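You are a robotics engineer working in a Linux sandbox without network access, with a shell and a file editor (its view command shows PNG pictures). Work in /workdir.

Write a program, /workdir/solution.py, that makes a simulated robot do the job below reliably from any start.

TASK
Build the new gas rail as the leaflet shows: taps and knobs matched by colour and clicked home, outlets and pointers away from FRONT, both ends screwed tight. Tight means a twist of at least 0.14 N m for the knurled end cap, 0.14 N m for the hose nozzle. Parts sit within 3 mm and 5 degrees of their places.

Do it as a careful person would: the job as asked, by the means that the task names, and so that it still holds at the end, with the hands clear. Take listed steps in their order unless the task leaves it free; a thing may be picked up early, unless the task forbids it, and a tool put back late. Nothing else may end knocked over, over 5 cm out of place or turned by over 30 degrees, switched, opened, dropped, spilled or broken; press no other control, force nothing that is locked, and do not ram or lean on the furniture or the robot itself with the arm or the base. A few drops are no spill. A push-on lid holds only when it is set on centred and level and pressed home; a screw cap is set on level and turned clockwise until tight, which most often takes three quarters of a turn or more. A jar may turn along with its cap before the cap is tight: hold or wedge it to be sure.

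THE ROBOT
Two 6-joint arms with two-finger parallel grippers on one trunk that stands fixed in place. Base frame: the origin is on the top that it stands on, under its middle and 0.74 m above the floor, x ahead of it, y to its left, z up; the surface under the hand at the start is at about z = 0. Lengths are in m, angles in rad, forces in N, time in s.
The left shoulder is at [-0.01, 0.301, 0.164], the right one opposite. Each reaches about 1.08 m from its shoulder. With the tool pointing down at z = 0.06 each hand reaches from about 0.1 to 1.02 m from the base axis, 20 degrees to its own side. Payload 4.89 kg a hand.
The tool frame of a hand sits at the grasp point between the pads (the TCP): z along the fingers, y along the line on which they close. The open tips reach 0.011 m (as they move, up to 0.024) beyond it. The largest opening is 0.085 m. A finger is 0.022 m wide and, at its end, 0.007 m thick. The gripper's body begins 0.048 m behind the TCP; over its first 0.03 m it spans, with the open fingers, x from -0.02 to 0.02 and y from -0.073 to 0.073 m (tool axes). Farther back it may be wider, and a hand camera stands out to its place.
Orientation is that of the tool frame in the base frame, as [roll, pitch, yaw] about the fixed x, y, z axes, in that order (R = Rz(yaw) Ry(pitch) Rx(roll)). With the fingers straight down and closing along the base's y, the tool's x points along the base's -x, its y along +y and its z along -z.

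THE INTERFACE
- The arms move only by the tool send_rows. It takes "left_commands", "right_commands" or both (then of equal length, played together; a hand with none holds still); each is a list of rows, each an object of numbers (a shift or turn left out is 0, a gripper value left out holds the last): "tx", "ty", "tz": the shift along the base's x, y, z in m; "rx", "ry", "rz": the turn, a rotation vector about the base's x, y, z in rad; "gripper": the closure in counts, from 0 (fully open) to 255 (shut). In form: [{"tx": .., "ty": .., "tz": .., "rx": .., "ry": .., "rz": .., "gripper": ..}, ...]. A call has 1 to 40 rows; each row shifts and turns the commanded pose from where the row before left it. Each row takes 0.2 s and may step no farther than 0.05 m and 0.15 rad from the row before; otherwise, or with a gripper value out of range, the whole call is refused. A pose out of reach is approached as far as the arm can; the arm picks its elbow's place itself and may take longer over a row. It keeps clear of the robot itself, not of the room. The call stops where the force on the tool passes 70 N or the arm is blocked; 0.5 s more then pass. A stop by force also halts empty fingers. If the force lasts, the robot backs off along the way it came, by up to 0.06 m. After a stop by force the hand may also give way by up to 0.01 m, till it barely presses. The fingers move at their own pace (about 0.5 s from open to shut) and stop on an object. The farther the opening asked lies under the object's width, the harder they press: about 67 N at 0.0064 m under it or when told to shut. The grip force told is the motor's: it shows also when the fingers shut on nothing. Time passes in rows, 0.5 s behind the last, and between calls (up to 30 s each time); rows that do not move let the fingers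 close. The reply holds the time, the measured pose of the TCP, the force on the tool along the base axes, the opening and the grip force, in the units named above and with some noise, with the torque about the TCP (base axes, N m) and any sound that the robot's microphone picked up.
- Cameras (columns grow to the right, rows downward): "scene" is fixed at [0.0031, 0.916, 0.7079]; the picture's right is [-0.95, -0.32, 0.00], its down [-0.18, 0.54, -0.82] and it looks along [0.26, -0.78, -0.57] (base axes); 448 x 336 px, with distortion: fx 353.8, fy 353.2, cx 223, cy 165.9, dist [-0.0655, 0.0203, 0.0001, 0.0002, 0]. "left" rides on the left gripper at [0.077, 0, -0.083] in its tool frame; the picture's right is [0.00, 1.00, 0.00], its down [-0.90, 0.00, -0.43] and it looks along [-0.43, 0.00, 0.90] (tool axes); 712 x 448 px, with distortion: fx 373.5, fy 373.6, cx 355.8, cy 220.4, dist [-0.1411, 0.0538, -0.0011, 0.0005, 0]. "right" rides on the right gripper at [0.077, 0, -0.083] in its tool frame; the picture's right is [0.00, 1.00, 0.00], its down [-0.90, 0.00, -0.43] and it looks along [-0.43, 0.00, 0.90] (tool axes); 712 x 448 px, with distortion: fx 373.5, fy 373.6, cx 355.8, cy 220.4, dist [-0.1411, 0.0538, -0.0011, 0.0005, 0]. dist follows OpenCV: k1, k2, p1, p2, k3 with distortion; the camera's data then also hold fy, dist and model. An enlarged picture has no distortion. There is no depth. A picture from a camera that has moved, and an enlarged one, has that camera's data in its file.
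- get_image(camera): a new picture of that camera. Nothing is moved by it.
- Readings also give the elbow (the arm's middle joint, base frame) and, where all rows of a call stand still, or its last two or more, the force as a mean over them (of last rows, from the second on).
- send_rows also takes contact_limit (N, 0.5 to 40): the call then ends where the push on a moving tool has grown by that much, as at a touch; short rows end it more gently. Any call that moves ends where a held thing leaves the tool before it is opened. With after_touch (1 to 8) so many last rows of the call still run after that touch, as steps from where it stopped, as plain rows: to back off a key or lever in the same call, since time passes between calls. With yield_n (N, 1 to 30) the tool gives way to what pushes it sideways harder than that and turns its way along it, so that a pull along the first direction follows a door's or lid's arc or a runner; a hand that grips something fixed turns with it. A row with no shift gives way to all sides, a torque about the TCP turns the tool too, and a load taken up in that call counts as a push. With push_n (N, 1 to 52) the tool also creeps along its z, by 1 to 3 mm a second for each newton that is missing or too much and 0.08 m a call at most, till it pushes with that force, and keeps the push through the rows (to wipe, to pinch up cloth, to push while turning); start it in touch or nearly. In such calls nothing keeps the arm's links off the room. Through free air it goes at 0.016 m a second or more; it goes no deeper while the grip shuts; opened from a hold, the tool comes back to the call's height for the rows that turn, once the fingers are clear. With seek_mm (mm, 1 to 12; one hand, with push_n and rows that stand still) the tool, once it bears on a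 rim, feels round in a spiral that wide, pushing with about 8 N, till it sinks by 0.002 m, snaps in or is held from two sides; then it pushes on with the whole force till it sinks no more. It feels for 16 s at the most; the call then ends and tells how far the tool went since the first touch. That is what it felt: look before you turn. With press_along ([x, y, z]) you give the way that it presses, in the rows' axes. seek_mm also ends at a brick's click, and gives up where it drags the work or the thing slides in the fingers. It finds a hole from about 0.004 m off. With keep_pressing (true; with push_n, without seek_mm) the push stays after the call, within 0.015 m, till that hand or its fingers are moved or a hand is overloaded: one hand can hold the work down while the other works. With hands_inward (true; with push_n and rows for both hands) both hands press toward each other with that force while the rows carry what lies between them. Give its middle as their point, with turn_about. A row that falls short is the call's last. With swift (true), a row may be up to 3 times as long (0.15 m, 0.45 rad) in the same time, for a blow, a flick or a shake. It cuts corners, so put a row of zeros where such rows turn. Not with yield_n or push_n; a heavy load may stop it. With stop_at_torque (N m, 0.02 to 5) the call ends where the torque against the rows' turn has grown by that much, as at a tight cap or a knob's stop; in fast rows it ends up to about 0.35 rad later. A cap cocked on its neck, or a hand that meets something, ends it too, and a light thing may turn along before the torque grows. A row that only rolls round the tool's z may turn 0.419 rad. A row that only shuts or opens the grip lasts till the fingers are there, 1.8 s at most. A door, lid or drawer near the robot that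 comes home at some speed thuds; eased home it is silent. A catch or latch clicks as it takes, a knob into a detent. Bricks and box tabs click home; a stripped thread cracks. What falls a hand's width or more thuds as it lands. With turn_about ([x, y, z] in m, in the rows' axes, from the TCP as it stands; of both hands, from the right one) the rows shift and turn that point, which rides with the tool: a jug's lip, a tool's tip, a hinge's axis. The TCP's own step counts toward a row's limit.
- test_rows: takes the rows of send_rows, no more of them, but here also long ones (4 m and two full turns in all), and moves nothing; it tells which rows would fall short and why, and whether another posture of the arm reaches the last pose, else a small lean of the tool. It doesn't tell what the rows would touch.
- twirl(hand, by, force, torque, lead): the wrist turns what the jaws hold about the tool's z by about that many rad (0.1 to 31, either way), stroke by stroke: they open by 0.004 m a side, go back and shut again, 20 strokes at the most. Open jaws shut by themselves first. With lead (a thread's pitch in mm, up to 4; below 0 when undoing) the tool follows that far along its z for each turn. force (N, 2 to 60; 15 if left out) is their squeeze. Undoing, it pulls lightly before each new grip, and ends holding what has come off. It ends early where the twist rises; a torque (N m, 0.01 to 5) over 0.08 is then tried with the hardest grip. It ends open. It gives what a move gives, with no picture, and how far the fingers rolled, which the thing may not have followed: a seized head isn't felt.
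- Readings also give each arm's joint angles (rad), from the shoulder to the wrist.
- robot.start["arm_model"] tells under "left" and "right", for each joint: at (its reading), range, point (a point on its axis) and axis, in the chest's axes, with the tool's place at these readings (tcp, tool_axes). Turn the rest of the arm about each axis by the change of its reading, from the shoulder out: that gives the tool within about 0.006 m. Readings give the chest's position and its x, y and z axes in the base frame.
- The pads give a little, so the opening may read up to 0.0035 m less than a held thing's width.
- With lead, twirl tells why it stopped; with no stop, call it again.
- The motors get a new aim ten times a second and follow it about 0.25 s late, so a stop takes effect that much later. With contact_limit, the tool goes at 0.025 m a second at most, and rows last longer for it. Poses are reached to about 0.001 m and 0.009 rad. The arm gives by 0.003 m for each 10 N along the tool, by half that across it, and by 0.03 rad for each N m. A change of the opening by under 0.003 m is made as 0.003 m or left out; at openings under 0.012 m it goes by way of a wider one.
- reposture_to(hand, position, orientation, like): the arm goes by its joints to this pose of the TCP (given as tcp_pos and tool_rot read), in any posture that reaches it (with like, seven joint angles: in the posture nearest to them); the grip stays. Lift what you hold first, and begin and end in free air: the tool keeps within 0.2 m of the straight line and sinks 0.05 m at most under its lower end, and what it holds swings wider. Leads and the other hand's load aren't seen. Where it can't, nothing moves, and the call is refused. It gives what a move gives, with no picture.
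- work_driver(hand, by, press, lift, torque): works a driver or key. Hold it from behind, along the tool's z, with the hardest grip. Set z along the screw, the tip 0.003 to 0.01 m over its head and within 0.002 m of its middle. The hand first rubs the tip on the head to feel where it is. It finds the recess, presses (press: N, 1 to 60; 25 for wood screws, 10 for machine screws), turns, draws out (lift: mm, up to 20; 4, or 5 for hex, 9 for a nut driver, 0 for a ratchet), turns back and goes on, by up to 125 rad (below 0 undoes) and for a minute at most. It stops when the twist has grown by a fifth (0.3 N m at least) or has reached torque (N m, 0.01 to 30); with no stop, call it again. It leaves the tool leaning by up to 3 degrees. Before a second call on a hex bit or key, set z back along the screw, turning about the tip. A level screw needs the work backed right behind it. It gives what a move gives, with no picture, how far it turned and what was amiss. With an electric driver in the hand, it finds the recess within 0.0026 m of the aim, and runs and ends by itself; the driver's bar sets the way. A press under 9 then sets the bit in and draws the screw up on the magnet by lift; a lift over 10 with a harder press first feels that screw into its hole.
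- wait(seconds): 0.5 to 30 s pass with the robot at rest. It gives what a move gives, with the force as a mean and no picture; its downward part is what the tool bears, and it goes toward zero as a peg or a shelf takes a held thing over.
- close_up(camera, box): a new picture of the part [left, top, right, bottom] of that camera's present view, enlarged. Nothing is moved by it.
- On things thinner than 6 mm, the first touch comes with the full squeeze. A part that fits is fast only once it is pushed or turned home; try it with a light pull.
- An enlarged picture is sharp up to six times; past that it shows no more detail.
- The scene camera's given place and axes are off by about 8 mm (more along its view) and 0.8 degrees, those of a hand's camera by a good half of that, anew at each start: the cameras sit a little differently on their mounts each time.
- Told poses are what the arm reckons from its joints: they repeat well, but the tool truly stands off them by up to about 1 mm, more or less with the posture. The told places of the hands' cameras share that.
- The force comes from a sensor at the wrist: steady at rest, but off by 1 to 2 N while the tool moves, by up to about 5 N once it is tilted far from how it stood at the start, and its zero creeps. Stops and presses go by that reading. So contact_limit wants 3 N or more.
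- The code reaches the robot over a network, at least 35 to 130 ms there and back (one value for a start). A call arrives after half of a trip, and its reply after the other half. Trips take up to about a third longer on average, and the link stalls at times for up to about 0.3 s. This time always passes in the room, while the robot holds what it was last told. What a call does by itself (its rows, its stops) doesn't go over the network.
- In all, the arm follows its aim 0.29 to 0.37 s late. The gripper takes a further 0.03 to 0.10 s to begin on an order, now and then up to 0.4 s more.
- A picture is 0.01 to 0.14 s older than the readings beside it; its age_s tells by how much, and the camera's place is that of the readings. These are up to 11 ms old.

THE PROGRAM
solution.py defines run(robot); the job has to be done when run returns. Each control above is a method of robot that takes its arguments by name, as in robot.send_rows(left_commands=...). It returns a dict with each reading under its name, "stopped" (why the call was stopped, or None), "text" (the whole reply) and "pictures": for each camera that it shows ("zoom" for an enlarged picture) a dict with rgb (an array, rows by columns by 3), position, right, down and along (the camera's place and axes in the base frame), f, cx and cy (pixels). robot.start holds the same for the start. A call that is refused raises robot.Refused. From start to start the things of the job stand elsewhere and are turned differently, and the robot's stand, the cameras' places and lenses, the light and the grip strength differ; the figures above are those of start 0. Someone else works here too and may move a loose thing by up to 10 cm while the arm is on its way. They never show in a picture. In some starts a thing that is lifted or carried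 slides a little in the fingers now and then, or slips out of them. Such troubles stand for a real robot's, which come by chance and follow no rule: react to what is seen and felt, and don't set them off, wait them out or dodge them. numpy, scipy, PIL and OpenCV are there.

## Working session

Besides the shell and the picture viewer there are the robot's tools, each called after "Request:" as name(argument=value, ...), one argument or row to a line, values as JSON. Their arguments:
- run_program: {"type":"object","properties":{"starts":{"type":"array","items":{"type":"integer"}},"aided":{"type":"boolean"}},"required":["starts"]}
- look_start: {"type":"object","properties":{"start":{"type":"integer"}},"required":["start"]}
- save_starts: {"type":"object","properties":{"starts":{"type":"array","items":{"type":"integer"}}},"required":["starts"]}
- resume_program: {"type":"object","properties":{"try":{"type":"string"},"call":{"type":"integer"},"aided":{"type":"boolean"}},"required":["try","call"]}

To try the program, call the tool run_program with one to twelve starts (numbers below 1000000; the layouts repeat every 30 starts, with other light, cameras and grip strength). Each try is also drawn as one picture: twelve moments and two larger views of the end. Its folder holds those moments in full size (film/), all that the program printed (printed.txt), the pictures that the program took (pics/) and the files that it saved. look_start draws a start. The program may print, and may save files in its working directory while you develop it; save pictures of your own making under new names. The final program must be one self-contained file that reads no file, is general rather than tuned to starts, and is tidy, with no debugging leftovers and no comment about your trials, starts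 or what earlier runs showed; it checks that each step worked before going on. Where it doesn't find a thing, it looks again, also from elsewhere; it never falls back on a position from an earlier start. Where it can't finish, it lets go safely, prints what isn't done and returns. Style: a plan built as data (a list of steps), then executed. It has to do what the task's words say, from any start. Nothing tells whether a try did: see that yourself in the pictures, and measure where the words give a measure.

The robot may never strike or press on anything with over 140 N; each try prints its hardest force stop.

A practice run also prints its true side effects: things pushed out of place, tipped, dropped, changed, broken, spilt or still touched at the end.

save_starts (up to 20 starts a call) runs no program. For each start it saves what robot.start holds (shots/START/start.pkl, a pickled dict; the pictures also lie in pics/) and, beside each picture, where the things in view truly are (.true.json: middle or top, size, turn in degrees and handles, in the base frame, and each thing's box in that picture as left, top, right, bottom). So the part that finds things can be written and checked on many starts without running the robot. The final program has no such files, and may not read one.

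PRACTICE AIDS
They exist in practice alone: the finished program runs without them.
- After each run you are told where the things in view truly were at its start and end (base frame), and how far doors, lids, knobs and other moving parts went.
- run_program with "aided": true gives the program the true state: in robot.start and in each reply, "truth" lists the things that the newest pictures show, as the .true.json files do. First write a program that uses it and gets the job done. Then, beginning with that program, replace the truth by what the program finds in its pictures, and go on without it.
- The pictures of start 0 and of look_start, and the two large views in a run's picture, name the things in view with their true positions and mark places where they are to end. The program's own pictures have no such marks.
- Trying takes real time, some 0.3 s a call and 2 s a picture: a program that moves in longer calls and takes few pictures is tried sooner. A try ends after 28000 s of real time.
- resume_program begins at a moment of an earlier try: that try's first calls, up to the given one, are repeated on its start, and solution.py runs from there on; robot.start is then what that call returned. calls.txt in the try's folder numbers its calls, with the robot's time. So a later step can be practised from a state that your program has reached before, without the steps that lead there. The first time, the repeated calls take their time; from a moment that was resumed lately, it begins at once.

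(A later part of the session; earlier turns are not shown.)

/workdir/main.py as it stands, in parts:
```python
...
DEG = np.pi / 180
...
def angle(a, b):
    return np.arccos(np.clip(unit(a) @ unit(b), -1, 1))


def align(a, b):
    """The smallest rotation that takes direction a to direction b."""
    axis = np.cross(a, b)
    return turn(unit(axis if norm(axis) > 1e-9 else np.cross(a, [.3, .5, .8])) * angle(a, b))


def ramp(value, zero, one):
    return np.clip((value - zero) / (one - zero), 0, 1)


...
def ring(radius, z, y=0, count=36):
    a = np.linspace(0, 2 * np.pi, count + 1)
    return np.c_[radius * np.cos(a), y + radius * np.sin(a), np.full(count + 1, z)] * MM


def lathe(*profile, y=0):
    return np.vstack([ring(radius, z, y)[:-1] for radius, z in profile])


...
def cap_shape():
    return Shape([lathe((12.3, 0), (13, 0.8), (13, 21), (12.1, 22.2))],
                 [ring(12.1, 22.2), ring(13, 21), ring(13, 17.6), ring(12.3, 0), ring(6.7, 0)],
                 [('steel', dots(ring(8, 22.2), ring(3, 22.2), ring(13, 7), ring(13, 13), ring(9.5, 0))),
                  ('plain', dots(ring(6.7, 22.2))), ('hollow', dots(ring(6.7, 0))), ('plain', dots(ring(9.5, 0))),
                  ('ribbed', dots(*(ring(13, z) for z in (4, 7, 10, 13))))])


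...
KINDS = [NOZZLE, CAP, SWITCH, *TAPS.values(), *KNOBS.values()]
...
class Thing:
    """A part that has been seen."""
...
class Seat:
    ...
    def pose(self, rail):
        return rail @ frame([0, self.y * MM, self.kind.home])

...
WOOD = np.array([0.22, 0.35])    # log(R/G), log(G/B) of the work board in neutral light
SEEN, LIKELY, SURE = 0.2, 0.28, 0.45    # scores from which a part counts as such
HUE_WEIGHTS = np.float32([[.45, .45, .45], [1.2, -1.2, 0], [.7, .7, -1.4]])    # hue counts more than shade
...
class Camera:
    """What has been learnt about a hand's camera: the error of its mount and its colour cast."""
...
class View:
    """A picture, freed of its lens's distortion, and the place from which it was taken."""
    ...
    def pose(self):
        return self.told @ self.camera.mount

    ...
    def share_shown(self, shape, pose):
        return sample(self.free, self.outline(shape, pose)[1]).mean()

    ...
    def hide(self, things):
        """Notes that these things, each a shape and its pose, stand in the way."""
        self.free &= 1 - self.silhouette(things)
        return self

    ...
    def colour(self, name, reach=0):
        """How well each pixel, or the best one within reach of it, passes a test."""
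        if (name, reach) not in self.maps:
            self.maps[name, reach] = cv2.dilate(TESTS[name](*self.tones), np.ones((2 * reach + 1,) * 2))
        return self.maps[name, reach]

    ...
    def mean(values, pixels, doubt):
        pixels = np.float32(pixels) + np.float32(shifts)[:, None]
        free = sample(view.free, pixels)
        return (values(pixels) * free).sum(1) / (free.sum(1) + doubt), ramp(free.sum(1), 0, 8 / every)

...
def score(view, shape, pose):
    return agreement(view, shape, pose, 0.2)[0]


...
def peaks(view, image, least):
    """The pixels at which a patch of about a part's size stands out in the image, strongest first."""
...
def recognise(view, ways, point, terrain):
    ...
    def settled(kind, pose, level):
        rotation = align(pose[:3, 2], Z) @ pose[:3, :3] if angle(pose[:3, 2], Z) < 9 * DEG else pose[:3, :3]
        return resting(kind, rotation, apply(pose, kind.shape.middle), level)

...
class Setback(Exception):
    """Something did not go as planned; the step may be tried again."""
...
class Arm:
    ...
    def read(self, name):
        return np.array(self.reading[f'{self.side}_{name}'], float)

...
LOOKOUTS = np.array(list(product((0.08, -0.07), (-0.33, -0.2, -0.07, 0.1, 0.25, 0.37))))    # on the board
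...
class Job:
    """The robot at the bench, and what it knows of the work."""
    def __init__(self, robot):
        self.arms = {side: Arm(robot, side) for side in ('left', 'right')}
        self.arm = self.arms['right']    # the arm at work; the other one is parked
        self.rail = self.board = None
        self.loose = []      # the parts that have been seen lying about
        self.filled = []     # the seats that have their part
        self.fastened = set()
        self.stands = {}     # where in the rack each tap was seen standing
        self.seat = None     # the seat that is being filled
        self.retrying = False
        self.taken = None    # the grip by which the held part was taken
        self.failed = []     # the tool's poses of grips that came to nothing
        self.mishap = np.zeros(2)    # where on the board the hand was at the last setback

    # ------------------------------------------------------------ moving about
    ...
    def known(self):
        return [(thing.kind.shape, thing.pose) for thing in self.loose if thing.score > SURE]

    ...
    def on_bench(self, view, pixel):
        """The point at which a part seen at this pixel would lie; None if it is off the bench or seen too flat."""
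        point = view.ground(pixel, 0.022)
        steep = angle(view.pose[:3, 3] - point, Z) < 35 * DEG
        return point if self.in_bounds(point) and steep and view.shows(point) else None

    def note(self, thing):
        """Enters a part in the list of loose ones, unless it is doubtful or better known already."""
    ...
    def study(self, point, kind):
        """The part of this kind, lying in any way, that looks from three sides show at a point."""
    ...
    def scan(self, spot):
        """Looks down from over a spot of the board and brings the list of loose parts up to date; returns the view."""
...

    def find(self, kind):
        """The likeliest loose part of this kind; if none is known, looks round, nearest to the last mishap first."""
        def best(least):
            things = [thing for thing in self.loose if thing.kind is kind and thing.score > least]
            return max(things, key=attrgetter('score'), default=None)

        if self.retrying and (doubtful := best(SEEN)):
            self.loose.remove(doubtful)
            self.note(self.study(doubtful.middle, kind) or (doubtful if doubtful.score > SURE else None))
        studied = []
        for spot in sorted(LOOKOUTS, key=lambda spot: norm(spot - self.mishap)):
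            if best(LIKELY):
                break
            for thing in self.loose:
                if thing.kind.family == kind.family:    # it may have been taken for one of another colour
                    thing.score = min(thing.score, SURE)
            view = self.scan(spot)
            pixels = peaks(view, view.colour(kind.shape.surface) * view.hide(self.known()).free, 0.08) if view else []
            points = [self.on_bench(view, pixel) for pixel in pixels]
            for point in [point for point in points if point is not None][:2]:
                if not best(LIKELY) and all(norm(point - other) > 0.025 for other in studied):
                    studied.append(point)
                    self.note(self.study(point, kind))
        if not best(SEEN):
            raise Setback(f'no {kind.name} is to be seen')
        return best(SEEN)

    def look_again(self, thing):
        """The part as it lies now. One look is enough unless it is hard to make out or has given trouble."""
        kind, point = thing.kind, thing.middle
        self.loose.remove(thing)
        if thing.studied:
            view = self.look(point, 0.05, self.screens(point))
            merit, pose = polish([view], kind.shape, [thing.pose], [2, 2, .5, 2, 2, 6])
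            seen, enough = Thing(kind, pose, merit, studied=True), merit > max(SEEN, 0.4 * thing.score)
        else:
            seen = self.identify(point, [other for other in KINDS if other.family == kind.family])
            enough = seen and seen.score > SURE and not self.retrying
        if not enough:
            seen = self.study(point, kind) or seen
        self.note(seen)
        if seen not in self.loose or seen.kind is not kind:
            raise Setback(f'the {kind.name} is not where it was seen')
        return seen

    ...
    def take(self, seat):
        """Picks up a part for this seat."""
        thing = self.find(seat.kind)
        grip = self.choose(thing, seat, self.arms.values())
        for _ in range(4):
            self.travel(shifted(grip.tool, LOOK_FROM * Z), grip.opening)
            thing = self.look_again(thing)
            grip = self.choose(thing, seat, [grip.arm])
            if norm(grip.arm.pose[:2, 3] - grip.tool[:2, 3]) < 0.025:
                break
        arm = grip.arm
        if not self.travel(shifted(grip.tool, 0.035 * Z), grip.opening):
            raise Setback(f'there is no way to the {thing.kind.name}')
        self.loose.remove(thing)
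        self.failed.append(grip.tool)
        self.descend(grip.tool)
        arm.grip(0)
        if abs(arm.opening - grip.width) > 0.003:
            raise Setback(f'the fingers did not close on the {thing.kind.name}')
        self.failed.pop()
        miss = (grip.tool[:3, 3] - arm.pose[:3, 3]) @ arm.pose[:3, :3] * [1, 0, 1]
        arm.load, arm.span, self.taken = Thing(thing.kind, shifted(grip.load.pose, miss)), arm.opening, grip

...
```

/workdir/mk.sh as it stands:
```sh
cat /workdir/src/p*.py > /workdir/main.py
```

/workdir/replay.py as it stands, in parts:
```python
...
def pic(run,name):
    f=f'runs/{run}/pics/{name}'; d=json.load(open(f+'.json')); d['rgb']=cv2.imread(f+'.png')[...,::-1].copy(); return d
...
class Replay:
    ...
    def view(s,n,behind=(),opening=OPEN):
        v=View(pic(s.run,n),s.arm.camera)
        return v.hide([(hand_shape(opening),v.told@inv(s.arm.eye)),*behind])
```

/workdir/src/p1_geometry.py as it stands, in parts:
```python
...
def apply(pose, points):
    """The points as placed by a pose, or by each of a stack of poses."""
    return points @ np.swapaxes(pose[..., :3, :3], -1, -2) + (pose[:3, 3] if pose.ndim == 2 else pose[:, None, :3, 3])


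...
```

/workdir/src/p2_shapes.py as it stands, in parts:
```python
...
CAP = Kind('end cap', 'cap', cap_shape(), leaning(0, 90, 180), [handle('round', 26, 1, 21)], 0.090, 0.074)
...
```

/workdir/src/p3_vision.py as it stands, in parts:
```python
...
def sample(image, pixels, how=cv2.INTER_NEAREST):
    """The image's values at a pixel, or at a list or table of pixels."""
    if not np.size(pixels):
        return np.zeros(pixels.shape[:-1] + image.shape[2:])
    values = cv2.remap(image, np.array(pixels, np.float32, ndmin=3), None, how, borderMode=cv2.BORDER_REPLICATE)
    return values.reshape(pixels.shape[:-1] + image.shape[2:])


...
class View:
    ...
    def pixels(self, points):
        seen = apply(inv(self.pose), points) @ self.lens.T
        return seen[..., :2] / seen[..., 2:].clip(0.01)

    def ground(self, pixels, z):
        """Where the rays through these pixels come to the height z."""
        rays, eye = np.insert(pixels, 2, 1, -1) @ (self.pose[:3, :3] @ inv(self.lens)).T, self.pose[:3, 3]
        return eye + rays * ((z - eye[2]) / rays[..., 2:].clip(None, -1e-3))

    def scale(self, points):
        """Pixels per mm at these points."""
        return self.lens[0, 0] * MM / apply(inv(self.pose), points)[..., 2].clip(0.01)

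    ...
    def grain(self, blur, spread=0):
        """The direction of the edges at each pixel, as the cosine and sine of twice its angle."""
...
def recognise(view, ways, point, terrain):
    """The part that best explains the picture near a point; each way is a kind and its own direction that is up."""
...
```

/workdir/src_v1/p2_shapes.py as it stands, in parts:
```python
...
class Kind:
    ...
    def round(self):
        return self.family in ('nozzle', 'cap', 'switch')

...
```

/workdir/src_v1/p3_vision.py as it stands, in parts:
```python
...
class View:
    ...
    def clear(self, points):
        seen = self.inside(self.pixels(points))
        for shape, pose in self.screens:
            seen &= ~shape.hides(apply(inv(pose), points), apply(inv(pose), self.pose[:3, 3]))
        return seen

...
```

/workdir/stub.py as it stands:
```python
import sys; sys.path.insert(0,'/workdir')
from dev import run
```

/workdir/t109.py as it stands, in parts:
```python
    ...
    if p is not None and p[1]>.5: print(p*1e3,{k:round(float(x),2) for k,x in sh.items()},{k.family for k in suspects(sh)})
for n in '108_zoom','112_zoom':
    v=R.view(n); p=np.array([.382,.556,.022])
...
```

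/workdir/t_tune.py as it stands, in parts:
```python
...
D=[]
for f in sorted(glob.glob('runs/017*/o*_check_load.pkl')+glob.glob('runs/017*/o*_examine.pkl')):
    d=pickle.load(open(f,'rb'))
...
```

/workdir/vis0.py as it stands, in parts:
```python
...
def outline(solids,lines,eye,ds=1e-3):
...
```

```bash
cd /workdir && kill -- -$(cat /tmp/bash_jobs.1000/c783abcb5c30/pid); sleep 1; cat > t_st2.py <<'E'
from replay import *
import collections,sys
def load(f):
    d=pickle.load(open(f,'rb')); p=dict(d.pop('p')); p['rgb']=cv2.imdecode(p.pop('png'),1)
    c=Camera(); c.mount=d['mount']; c.tint=d['tint']; v=View(p,c); v.free=np.unpackbits(d.pop('free'))[:v.free.size].reshape(v.free.shape); return d,v
KIND={k.name:k for k in KINDS}
def truth_dist(d,t):
    T=[x for x in d['truth'] if 'centre' in x and t.kind.family in x['name']]
    return min([norm(x['centre']-t.middle) for x in T],default=1)
if __name__=='__main__':
    G=collections.defaultdict(list)
    for f in sorted(glob.glob('runs/019*/o*_study.pkl')+glob.glob('runs/02[013]*/o*_study.pkl')):
        d,v=load(f)
        if not d.get('truth') or 'kind' not in d: continue
        k=KIND[d['kind']]; t=Thing(k,d['pose'])
        G[d['pose'].tobytes()].append((k.family,truth_dist(d,t),float(score(v,k.shape,t.pose)),float(v.share_shown(k.shape,t.pose)),f))
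    R=[(g[0][0],g[0][1],*[[x[i] for x in g] for i in (2,3,4)]) for g in G.values()]
    pickle.dump(R,open('studies.pkl','wb')); print(len(R))
E
timeout 400 python t_st2.py && cat > t_st3.py <<'E'
import pickle,numpy as np
from main import ramp
R=pickle.load(open('/workdir/studies.pkl','rb'))
def f_old(s,h): return np.mean(s)*ramp(max(h),.3,.8)
def f_geo(s,h):
    w=ramp(np.array(h),.3,.8)+1e-6; return np.exp(np.average(np.log(np.array(s)+.01),weights=w))*w.max()
def f_w(s,h):
    w=ramp(np.array(h),.3,.8)+1e-6; return np.average(s,weights=w)*w.max()
for fam in 'cap','knob','switch','tap','nozzle':
  for f in f_old,f_w,f_geo:
    t=sorted(round(float(f(s,h)),2) for k,d,s,h,_ in R if k==fam and d<.015); j=sorted(round(float(f(s,h)),2) for k,d,s,h,_ in R if k==fam and d>=.015)
    print(fam,f.__name__,'true',t[:14 if fam=='cap' else 4],'junk',j[-6:])
for k,d,s,h,fs in R:
    if k=='cap' and np.mean(s)<.42: print(round(d*1e3),np.round(s,2),np.round(h,1),fs[0][5:22])
E
python t_st3.py
```

```text
183
cap f_old true [0.22, 0.25, 0.26, 0.26, 0.27, 0.27, 0.27, 0.27, 0.27, 0.28, 0.28, 0.33, 0.34, 0.34] junk [0.17, 0.17, 0.17, 0.19, 0.25, 0.26]
cap f_w true [0.21, 0.23, 0.23, 0.24, 0.24, 0.24, 0.24, 0.24, 0.24, 0.24, 0.25, 0.33, 0.33, 0.33] junk [0.25, 0.25, 0.25, 0.27, 0.37, 0.39]
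cap f_geo true [0.16, 0.16, 0.17, 0.17, 0.17, 0.17, 0.17, 0.2, 0.21, 0.21, 0.22, 0.32, 0.33, 0.33] junk [0.26, 0.26, 0.26, 0.28, 0.37, 0.4]
knob f_old true [0.5, 0.5, 0.5, 0.51] junk [0.21, 0.21, 0.23, 0.24, 0.24, 0.31]
knob f_w true [0.5, 0.5, 0.5, 0.51] junk [0.21, 0.21, 0.23, 0.24, 0.24, 0.26]
knob f_geo true [0.51, 0.51, 0.51, 0.51] junk [0.22, 0.22, 0.24, 0.25, 0.25, 0.26]
switch f_old true [0.72, 0.73, 0.74, 0.76] junk [0.15, 0.16, 0.25, 0.26, 0.26]
switch f_w true [0.73, 0.74, 0.76, 0.77] junk [0.15, 0.16, 0.25, 0.26, 0.26]
switch f_geo true [0.74, 0.75, 0.77, 0.78] junk [0.07, 0.12, 0.25, 0.26, 0.26]
tap f_old true [0.57, 0.57, 0.57, 0.58] junk []
tap f_w true [0.57, 0.57, 0.57, 0.58] junk []
tap f_geo true [0.56, 0.57, 0.58, 0.59] junk []
nozzle f_old true [0.6, 0.61, 0.61, 0.62] junk []
nozzle f_w true [0.6, 0.61, 0.61, 0.62] junk []
nozzle f_geo true [0.61, 0.61, 0.62, 0.62] junk []
97 [0.32 0.32 0.  ] [0.7 0.7 0. ] 020_start54/o067_
93 [0.59 0.45 0.  ] [0.6 0.7 0. ] 020_start54/o077_
101 [0.3  0.33 0.  ] [0.7 0.7 0. ] 020_start54/o086_
104 [0.55 0.53 0.  ] [0.7 0.7 0. ] 020_start54/o095_
119 [0.31 0.33 0.  ] [0.7 0.4 0. ] 020_start54/o104_
117 [0.34 0.4  0.  ] [0.7 0.5 0. ] 020_start54/o114_
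5 [0.05 0.59 0.18] [1.  0.6 1. ] 021_start51/o062_
5 [0.06 0.57 0.18] [1.  0.6 1. ] 021_start51/o065_
5 [0.05 0.6  0.14] [1.  0.7 1. ] 021_start51/o078_
4 [0.09 0.47 0.24] [1.  0.7 1. ] 021_start51/o081_
5 [0.05 0.55 0.22] [1.  0.6 1. ] 021_start51/o085_
5 [0.05 0.55 0.23] [1.  0.6 1. ] 021_start51/o088_
4 [0.09 0.5  0.16] [1.  0.7 1. ] 021_start51/o092_
4 [0.1  0.44 0.29] [1.  0.6 1. ] 021_start51/o095_
5 [0.21 0.41 0.54] [1.  0.6 1. ] 021_start51/o121_
4 [0.09 0.43 0.27] [1.  0.7 1. ] 021_start51/o140_
5 [0.19 0.39 0.42] [1.  0.6 1. ] 021_start51/o143_
4 [0.1  0.48 0.07] [1.  0.8 1. ] 021_start51/o157_
5 [0.05 0.56 0.2 ] [1.  0.6 1. ] 021_start51/o160_
6 [0.22 0.4  0.4 ] [1.  0.6 1. ] 021_start51/o176_
5 [0.23 0.4  0.4 ] [1.  0.6 1. ] 021_start51/o190_
```

```bash
cd /workdir && cat > t_cap.py <<'E'
from t_st2 import *
out=[]
for f in sorted(glob.glob('runs/01[5-9]*/o*.pkl')+glob.glob('runs/02*/o*.pkl')):
    if not f.endswith(('_id.pkl','_study.pkl','_look_again.pkl')): continue
    d=pickle.load(open(f,'rb'))
    if not d.get('truth') or d.get('board') is None: continue
    if 'end cap' not in (d.get('kinds') or [d.get('kind')]): continue
    T=[x for x in d['truth'] if 'centre' in x and 'cap' in x['name']]
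    p=d['point'] if 'point' in d else apply(d['pose'],CAP.shape.middle)
    t=T[0] if T and norm((T[0]['centre']-p)[:2])<.025 else None
    out.append((f,p,t and (np.array(t['centre']),t.get('yaw'),t.get('tilt')),d.get('score'),d.get('kind')))
pickle.dump(out,open('caps.pkl','wb'))
for f,p,t,s,k in out:
    if t and 20<t[2]<160: print(f[5:-4],round(t[1]),round(t[2]),s and round(float(s),2),end=' | ')
print(len(out),sum(t is None for _,_,t,*_ in out))
E
timeout 500 python t_cap.py; cat > t_ov.py <<'E'
from replay import *
R=Replay('025_start109',19,'left',['068_left','072_left','075_left','079_left','080_left']); job=R.job
v=R.view('112_zoom'); p=np.array([.382,.556,.022])
t=recognise(v,[(CAP,up) for up in CAP.rests],p,job.terrain)
_,px,nm=v.outline(CAP.shape,t.pose); c=v.pixels(t.middle).astype(int); sc=v.scale(t.middle)
g=sample(v.grain(.2*sc),px); a=(g*np.c_[nm[:,0]**2-nm[:,1]**2,2*nm.prod(1)]).sum(1)
im=cv2.resize(v.rgb[c[1]-90:c[1]+90,c[0]-90:c[0]+90,::-1],None,fx=3.5,fy=3.5,interpolation=cv2.INTER_CUBIC); o=im.copy()
for u,x in zip((px-c+90.5)*3.5,a): cv2.circle(o,tuple(u.astype(int)),3,(0,255,0) if x>.5 else (0,255,255) if x>.1 else (0,0,255),-1)
cv2.imwrite('v/a.png',np.hstack([im,o]))
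E
python t_ov.py
```

```text
016_start19/o038_id 6 87 0.35 | 016_start19/o047_id 6 87 0.17 | 016_start19/o050_id 6 87 0.4 | 016_start19/o058_id 6 87 0.18 | 016_start19/o061_id 6 87 0.41 | 016_start19/o070_id 6 87 0.14 | 016_start19/o073_id 6 87 0.25 | 017_start19/o034_id 6 87 0.36 | 017_start19/o044_id 6 87 0.32 | 017_start25/o032_id -3 87 0.3 | 017_start25/o047_id -3 87 0.3 | 019_start49/o032_id 6 87 0.35 | 019_start49/o042_id 6 87 0.29 | 019_start49/o043_study 6 87 0.45 | 019_start49/o044_study 6 87 0.45 | 019_start49/o045_study 6 87 0.45 | 019_start49/o046_look_again 6 87 0.64 | 2435 2221
cal 0.17194546805253424 [322.32 129.85   0.  ] [321.77 130.57  -0.54] [ 0.02 -0.01  4.81]
```

View /workdir/v/a.png

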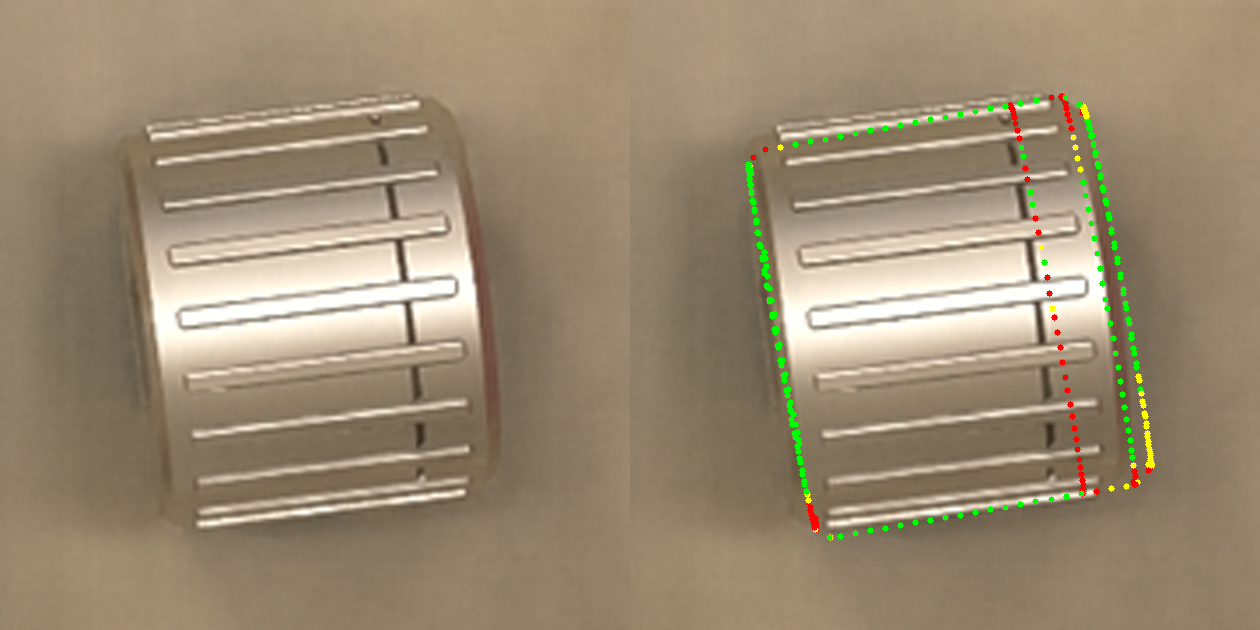

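```bash
cd /workdir && cp -r src src_v6 && cp main.py fallback_v2.py && cat > t_cap2.py <<'E'
import sys,re,types
from t_st2 import *
import main as M0
src=open('main.py').read()
def variant(name):
    s=src
    if 'r' in name:
        s=s.replace("lathe((12.3, 0), (13, 0.8), (13, 21), (12.1, 22.2))","lathe((12.3, 0), (13, 0.8), (13.4, 2), (13.4, 20), (13, 21), (12.1, 22.2))")
        s=s.replace("ring(13, 21), ring(13, 17.6), ring(12.3, 0)","ring(13.1, 21), ring(13.3, 17.6), ring(12.3, 0)")
        s=s.replace("ring(13, 7), ring(13, 13), ring(9.5, 0)","ring(13.3, 7), ring(13.3, 13), ring(9.5, 0)").replace("ring(13, z) for z in (4, 7, 10, 13)","ring(13.3, z) for z in (4, 7, 10, 13)")
    if 's' in name:
        s=s.replace("""        rotation = align(pose[:3, 2], Z) @ pose[:3, :3] if angle(pose[:3, 2], Z) < 9 * DEG else pose[:3, :3]
""","""        axis = pose[:3, 2]
        axis_at_rest = next((way for way in (Z, axis * [1, 1, 0]) if angle(axis, way) < 9 * DEG), axis)
        rotation = align(axis, axis_at_rest) @ pose[:3, :3]
""")
    m=types.ModuleType('m'+name); sys.modules[m.__name__]=m; exec(compile(s,name,'exec'),m.__dict__); return m
V={n:variant(n) for n in sys.argv[1:]}
C=pickle.load(open('caps.pkl','rb'))
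lying=[c for c in C if c[2] and 20<c[2][2]<160]
up=[c for c in C if c[2] and c[2][2]<5 and c[0].endswith('_id.pkl')][::4]
junk=sorted([c for c in C if not c[2] and c[0].endswith('_id.pkl') and c[4]=='end cap' and c[0]>'runs/017'],key=lambda c:-c[3])[:40]
def items(cs):
    for f,p,t,*_ in cs:
        d,v=load(f); j=types.SimpleNamespace(board=d['board'],rail=d['rail']); yield v,np.r_[p[:2],.022],t,partial(Job.terrain,j)
def extra():
    R=Replay('025_start109',19,'left',['068_left','072_left','075_left','079_left','080_left'])
    for n,p in ('108_zoom',[.3804,.5407,.022]),('112_zoom',[.3804,.5582,.022]): yield R.view(n),np.array(p),(np.array([.382,.558,.013]),6,87),R.job.terrain
from itertools import chain
for name,it in ('lying',chain(items(lying),extra())),('upright',items(up)),('junk',items(junk)):
    out={n:[] for n in V}
    for v,p,t,terr in it:
        for n,m in V.items():
            r=m.recognise(v,[(m.CAP,u) for u in m.CAP.rests],p,terr)
            out[n].append((r.score,norm(r.middle-t[0])*1e3 if t else 0,r.pose[1,2]) if r else (0,0,0))
    for n,o in out.items():
        o=np.array(o)
        if name=='lying': print(name,n,(o[:,0]*100).round().astype(int).tolist(),'err',np.median(o[:,1]).round(1),'axis_y',''.join('+' if a>0 else '-' for a in o[:,2]),flush=True)
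        else: print(name,n,len(o),np.percentile(o[:,0],[0,10,50,90,100]).round(2),'err',np.percentile(o[:,1],[50,90]).round(1),flush=True)
E
timeout 570 python t_cap2.py 0 r s rs
```

```text
cal 0.17194546805253424 [322.32 129.85   0.  ] [321.77 130.57  -0.54] [ 0.02 -0.01  4.81]
lying 0 [24, 30, 46, 36, 47, 36, 46, 20, 31, 33, 33, 35, 29, 45, 31, 37, 26, 35, 20] err 2.0 axis_y -++++++++++++++++++
lying r [22, 31, 46, 37, 47, 37, 45, 33, 31, 36, 33, 35, 29, 44, 28, 37, 26, 34, 33] err 2.2 axis_y -+++++++++++++-++++
lying s [23, 28, 37, 32, 41, 32, 39, 26, 27, 21, 29, 20, 25, 39, 28, 32, 22, 26, 26] err 1.8 axis_y -++++++++++++++++++
lying rs [22, 28, 38, 33, 39, 33, 39, 26, 28, 22, 30, 18, 25, 40, 26, 34, 23, 25, 27] err 2.0 axis_y -+++++++++++++-++++
upright 0 26 [0.47 0.5  0.55 0.6  0.62] err [1.5 2.5]
upright r 26 [0.41 0.49 0.54 0.59 0.61] err [1.5 2.6]
upright s 26 [0.47 0.5  0.55 0.6  0.62] err [1.5 2.5]
upright rs 26 [0.41 0.49 0.54 0.59 0.61] err [1.5 2.6]
junk 0 40 [0.11 0.18 0.21 0.26 0.36] err [0. 0.]
junk r 40 [0.1  0.17 0.22 0.26 0.33] err [0. 0.]
junk s 40 [0.09 0.18 0.2  0.25 0.36] err [0. 0.]
junk rs 40 [0.05 0.14 0.22 0.26 0.33] err [0. 0.]
```

```bash
cd /workdir && cat ed.py && grep -n "def find(\|SEEN, LIKELY\|self.failed\b" src/*.py && python - <<'E'
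import glob
def sub(old,new):
    hits=[f for f in glob.glob('src/p*.py') if old in open(f).read()]
    assert len(hits)==1,(old,hits); s=open(hits[0]).read(); assert s.count(old)==1; open(hits[0],'w').write(s.replace(old,new))
src=open('main.py').read()
a=src.index("    def find(self, kind):"); b=src.index("    def look_again(self, thing):")
sub(src[a:b],'''    def find(self, kind):
        """The likeliest loose part of this kind; while in doubt, looks round, nearest to the last mishap first."""
        def trust(thing):
            return thing.score * 0.75 ** sum(norm(thing.middle - point) < 0.025 for point in self.letdowns)

        def candidates():
            return sorted((thing for thing in self.loose if thing.kind is kind), key=trust, reverse=True)

        def in_doubt():
            return all(trust(thing) < CONVINCING for thing in candidates())

        def look_closer(patches=()):
            for point in [*(thing.middle for thing in candidates() if not thing.studied), *patches]:
                if in_doubt() and all(norm(point - other) > 0.025 for other in studied):
                    studied.append(point)
                    self.note(self.study(point, kind))

        if self.retrying and candidates():
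            first = candidates()[0]
            self.loose.remove(first)
            self.note(self.study(first.middle, kind) or (first if first.score > SURE else None))
        studied = []
        look_closer()
        for spot in sorted(LOOKOUTS, key=lambda spot: norm(spot - self.mishap)):
            if not in_doubt():
                break
            for thing in self.loose:
                if thing.kind.family == kind.family:    # it may have been taken for one of another colour
                    thing.score = min(thing.score, SURE)
            view = self.scan(spot)
            pixels = peaks(view, view.colour(kind.shape.surface) * view.hide(self.known()).free, 0.08) if view else []
            points = [self.on_bench(view, pixel) for pixel in pixels]
            look_closer([point for point in points if point is not None][:2])
        if not candidates():
            raise Setback(f'no {kind.name} is to be seen')
        return candidates()[0]

''')
sub("SEEN, LIKELY, SURE = 0.2, 0.28, 0.45    # scores from which a part counts as such","SEEN, LIKELY, CONVINCING, SURE = 0.2, 0.28, 0.4, 0.45    # scores from which a sighting counts as such")
sub("""        self.failed = []     # the tool's poses of grips that came to nothing
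""","""        self.failed = []     # the tool's poses of grips that came to nothing
        self.letdowns = []   # where the part that is wanted seemed to lie, but could not be taken
""")
sub("""        thing = self.find(seat.kind)
        grip = self.choose""","""        thing = self.find(seat.kind)
        self.letdowns.append(thing.middle)
        grip = self.choose""")
sub("""        self.failed.pop()
""","""        self.failed.pop()
        self.letdowns.clear()
""")
E
sh mk.sh; diff <(cat fallback_v2.py) main.py | grep -c '^[<>]'; awk 'length>120' main.py | wc -l
python - <<'E'
import json,glob,numpy as np,os
for run in '025_start95','025_start107':
    L=[l.split() for l in open(f'/workdir/runs/{run}/calls.txt') if l[0].isdigit()]; T={int(l[0]):l[1] for l in L}
    out=[]
    for f in sorted(glob.glob(f'/workdir/runs/{run}/pics/*.json')):
        d=json.load(open(f)); p=np.array(d['position']); n=os.path.basename(f)[:-5]
        if int(n[:3])>(330 if run.endswith('95') else 225) and 'zoom' not in n and p[2]>.39: out.append(f"{n}@{T[int(n[:3])]}")
    print(run,' '.join(out))
E
```

```text
def sub(f,a,b):
    f='/workdir/src/'+f+'.py' if '.' not in f else f
    s=open(f).read(); assert s.count(a)==1,(f,a,s.count(a)); open(f,'w').write(s.replace(a,b))
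def between(f,a,b,new):
    f='/workdir/src/'+f+'.py' if '.' not in f else f
    s=open(f).read(); assert s.count(a)==1,(a,s.count(a)); i=s.index(a); j=s.index(b,i) if b else len(s); open(f,'w').write(s[:i]+new+s[j:])
src/p3_vision.py:4:SEEN, LIKELY, SURE = 0.2, 0.28, 0.45    # scores from which a part counts as such
src/p6_job.py:25:        self.failed = []     # the tool's poses of grips that came to nothing
src/p6_job.py:235:    def find(self, kind):
src/p6_job.py:316:        options = grips(arms, thing, obstacles, self.arm, self.failed)
src/p6_job.py:346:        self.failed.append(grip.tool)
src/p6_job.py:351:        self.failed.pop()
src/p6_job.py:518:            self.failed.append(self.taken.tool)
45
0
025_start95 405_left@547.8
025_start107 254_left@353.2 269_left@422.3 317_left@512.1 328_left@524.2 359_left@585.8 615_left@937.4
```

```bash
cd /workdir && python - <<'E'
import cv2,numpy as np,glob,os
def near(run,c,before,after):
    fs=sorted(glob.glob(f'runs/{run}/pics/*.png'),key=lambda f:int(os.path.basename(f).split('_')[0])); n=[int(os.path.basename(f).split('_')[0]) for f in fs]; i=n.index(c)
    return [fs[i+k] for k in (*before,0,*after)]
rows=[near('025_start95',405,(-2,-1),(1,)),near('025_start107',615,(-2,-1),(1,))]
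ims=[]
for r in rows:
    row=[]
    for f in r:
        im=cv2.resize(cv2.imread(f),(400,252)); cv2.putText(im,f.split('/')[1][9:]+' '+os.path.basename(f)[:-4],(5,20),0,.6,(0,255,255),2); row.append(im)
    ims.append(np.hstack(row))
cv2.imwrite('v/a.png',np.vstack(ims))
E
for r in 95:385,406 107:238,255 107:298,318 107:345,360 107:598,616; do echo "${r%%:*}: $(sed -n "${r##*:}p" runs/025_start${r%%:*}/calls.txt | awk '{printf "%s@%s:%s ",$1,$2,substr($4,1,4)}')"; done
```

```text
95: 385@504.1:clos 386@505.2:test 387@511.9:send 388@511.9:clos 389@512.0:test 390@515.1:send 391@515.2:clos 392@515.3:test 393@518.0:send 394@518.0:clos 395@533.6:test 396@533.7:test 397@540.5:send 398@540.6:clos 399@541.2:test 400@541.2:test 401@542.9:send 402@545.1:send 403@546.2:send 404@546.3:test 405@547.8:send 406@552.3:send 
107: 238@336.4:clos 239@337.9:clos 240@340.2:clos 241@341.2:clos 242@341.6:clos 243@341.8:clos 244@342.4:clos 245@343.5:clos 246@345.3:test 247@347.8:send 248@347.9:clos 249@347.9:test 250@350.7:send 251@350.7:clos 252@350.8:test 253@353.1:send 254@353.2:clos 255@383.3:test 
107: 298@462.3:test 299@465.1:send 300@465.1:clos 301@465.2:test 302@467.5:send 303@467.6:clos 304@492.4:test 305@492.5:test 306@498.0:send 307@498.1:clos 308@498.7:test 309@498.8:test 310@500.5:send 311@502.6:send 312@503.8:send 313@503.9:test 314@505.3:send 315@506.5:send 316@506.5:test 317@512.1:send 318@512.1:get_ 
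107: 345@562.8:test 346@564.3:send 347@570.8:send 348@570.9:clos 349@573.1:send 350@574.2:send 351@575.3:send 352@576.5:send 353@578.1:send 354@581.7:send 355@582.7:send 356@583.6:send 357@584.5:send 358@585.7:send 359@585.8:test 360@591.1:send 
107: 598@919.5:get_ 599@920.0:clos 600@921.5:send 601@922.7:send 602@923.8:send 603@925.0:send 604@929.0:send 605@929.9:send 606@930.9:send 607@931.8:send 608@933.0:send 609@933.0:test 610@934.2:send 611@935.9:send 612@936.0:get_ 613@936.6:clos 614@937.3:test 615@937.4:test 616@940.1:send 
```

View /workdir/v/a.png

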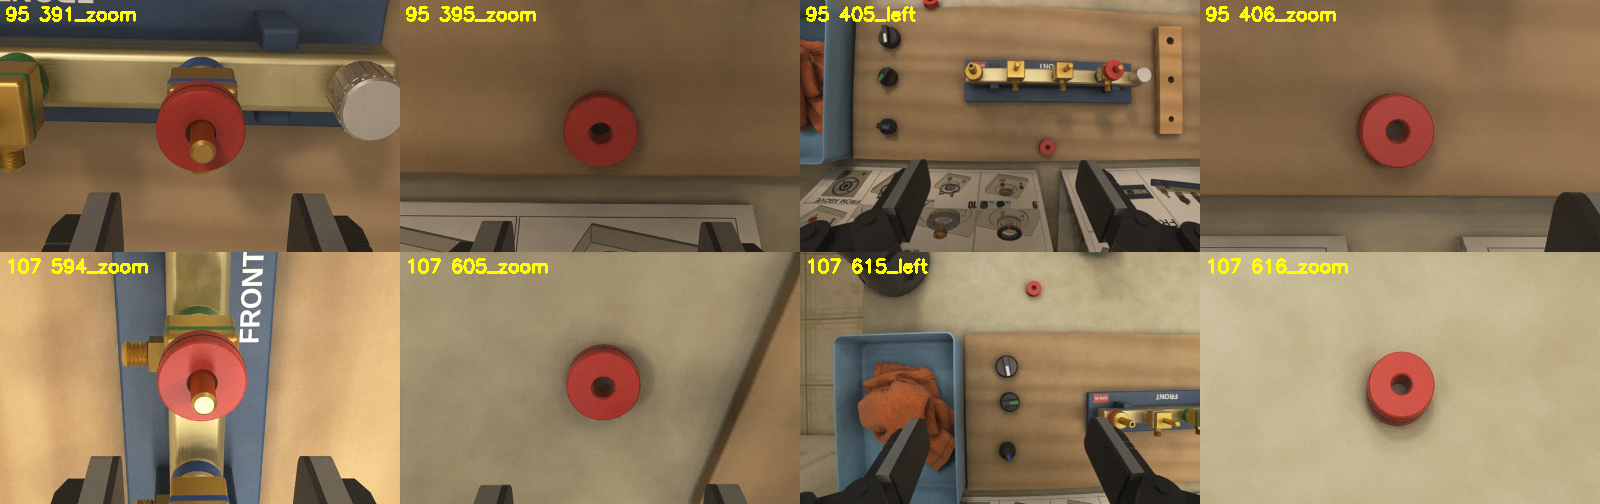

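```bash
cd /workdir && python - <<'E'
from replay import *
for run,names,z in ('025_start95',['395_zoom','406_zoom'],.023),('025_start107',['605_zoom','616_zoom'],.011):
    P=[]
    for n in names:
        v=View(pic(run,n),Camera()); m=v.colour('red')>.7; P.append(v.ground(np.argwhere(m).mean(0)[::-1],z)*1e3)
    print(run,P[0].round(),P[1].round(),'moved',round(norm(P[0]-P[1])),'mm')
fs=sorted(glob.glob('runs/025_start107/pics/*.png'),key=lambda f:int(os.path.basename(f).split('_')[0]))
print([os.path.basename(f)[:-4] for f in fs if 238<int(os.path.basename(f).split('_')[0])<420])
E
```

```text
025_start95 [498. -65.  23.] [497.  22.  23.] moved 88 mm
025_start107 [ 163. -216.   11.] [ 124. -129.   11.] moved 96 mm
['242_zoom', '254_left', '255_zoom', '256_zoom', '257_zoom', '258_zoom', '259_zoom', '260_zoom', '261_zoom', '265_left', '266_zoom', '269_left', '270_zoom', '271_zoom', '272_zoom', '273_zoom', '274_zoom', '275_zoom', '276_zoom', '277_zoom', '278_zoom', '279_zoom', '280_zoom', '284_zoom', '287_zoom', '290_zoom', '294_zoom', '297_zoom', '300_zoom', '305_zoom', '317_left', '318_zoom', '319_zoom', '320_zoom', '321_zoom', '324_left', '325_zoom', '328_left', '329_zoom', '330_zoom', '331_zoom', '332_zoom', '333_zoom', '336_zoom', '340_zoom', '343_zoom', '348_zoom', '359_left', '360_zoom', '361_zoom', '362_zoom', '363_zoom', '367_left', '368_zoom', '371_zoom', '374_zoom', '377_zoom', '382_zoom', '391_zoom', '405_zoom', '408_zoom', '411_zoom', '416_zoom']
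```

```bash
cd /workdir && python - <<'E'
import cv2,numpy as np
names=['242_zoom','254_left','305_zoom','317_left','348_zoom','359_left','382_zoom','391_zoom']
ims=[]
for n in names:
    im=cv2.imread(f'runs/025_start107/pics/{n}.png'); im=cv2.resize(im,(400,252)); cv2.putText(im,n,(5,20),0,.6,(0,255,255),2); ims.append(im)
cv2.imwrite('v/a.png',np.vstack([np.hstack(ims[i:i+4]) for i in (0,4)]))
E
sed -n '214,229p;268,282p' runs/025_start107/calls.txt | awk '{printf "%s@%s:%s ",$1,$2,substr($4,1,4)}'
```

```text
214@309.4:send 215@309.5:test 216@310.8:send 217@311.9:send 218@312.0:test 219@316.1:send 220@316.2:get_ 221@316.4:clos 222@318.8:clos 223@319.1:clos 224@319.8:clos 225@320.6:clos 226@320.9:clos 227@322.7:clos 228@323.7:test 229@326.7:send 268@422.2:test 269@422.3:test 270@429.4:send 271@431.6:send 272@432.7:send 273@432.8:test 274@434.4:send 275@435.5:send 276@435.6:test 277@440.5:send 278@440.5:get_ 279@440.7:clos 280@441.6:clos 281@443.5:clos 282@443.8:clos 
```

View /workdir/v/a.png

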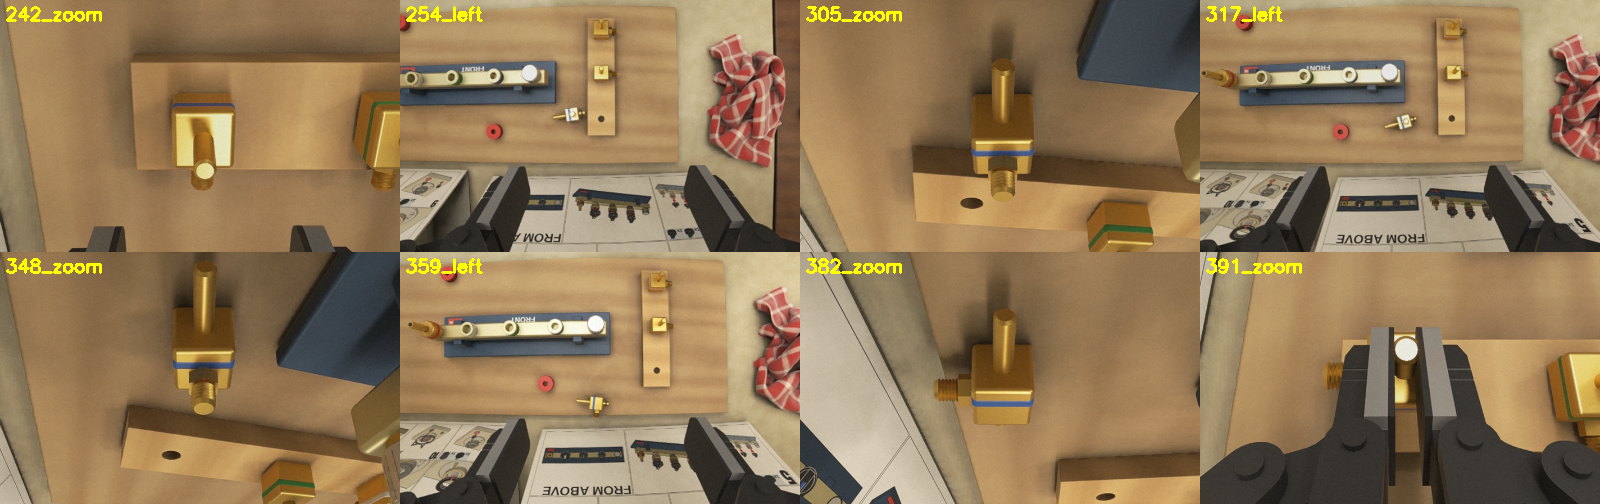

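```bash
cd /workdir && cp stub.py solution.py && echo "dict(most=2,nozzle=.15,cap=.6,tap=.2,switch=.2,knob=.4,press=0,far=.95)" > inject.txt && python -c "import main"
```

```text
(no output)
```

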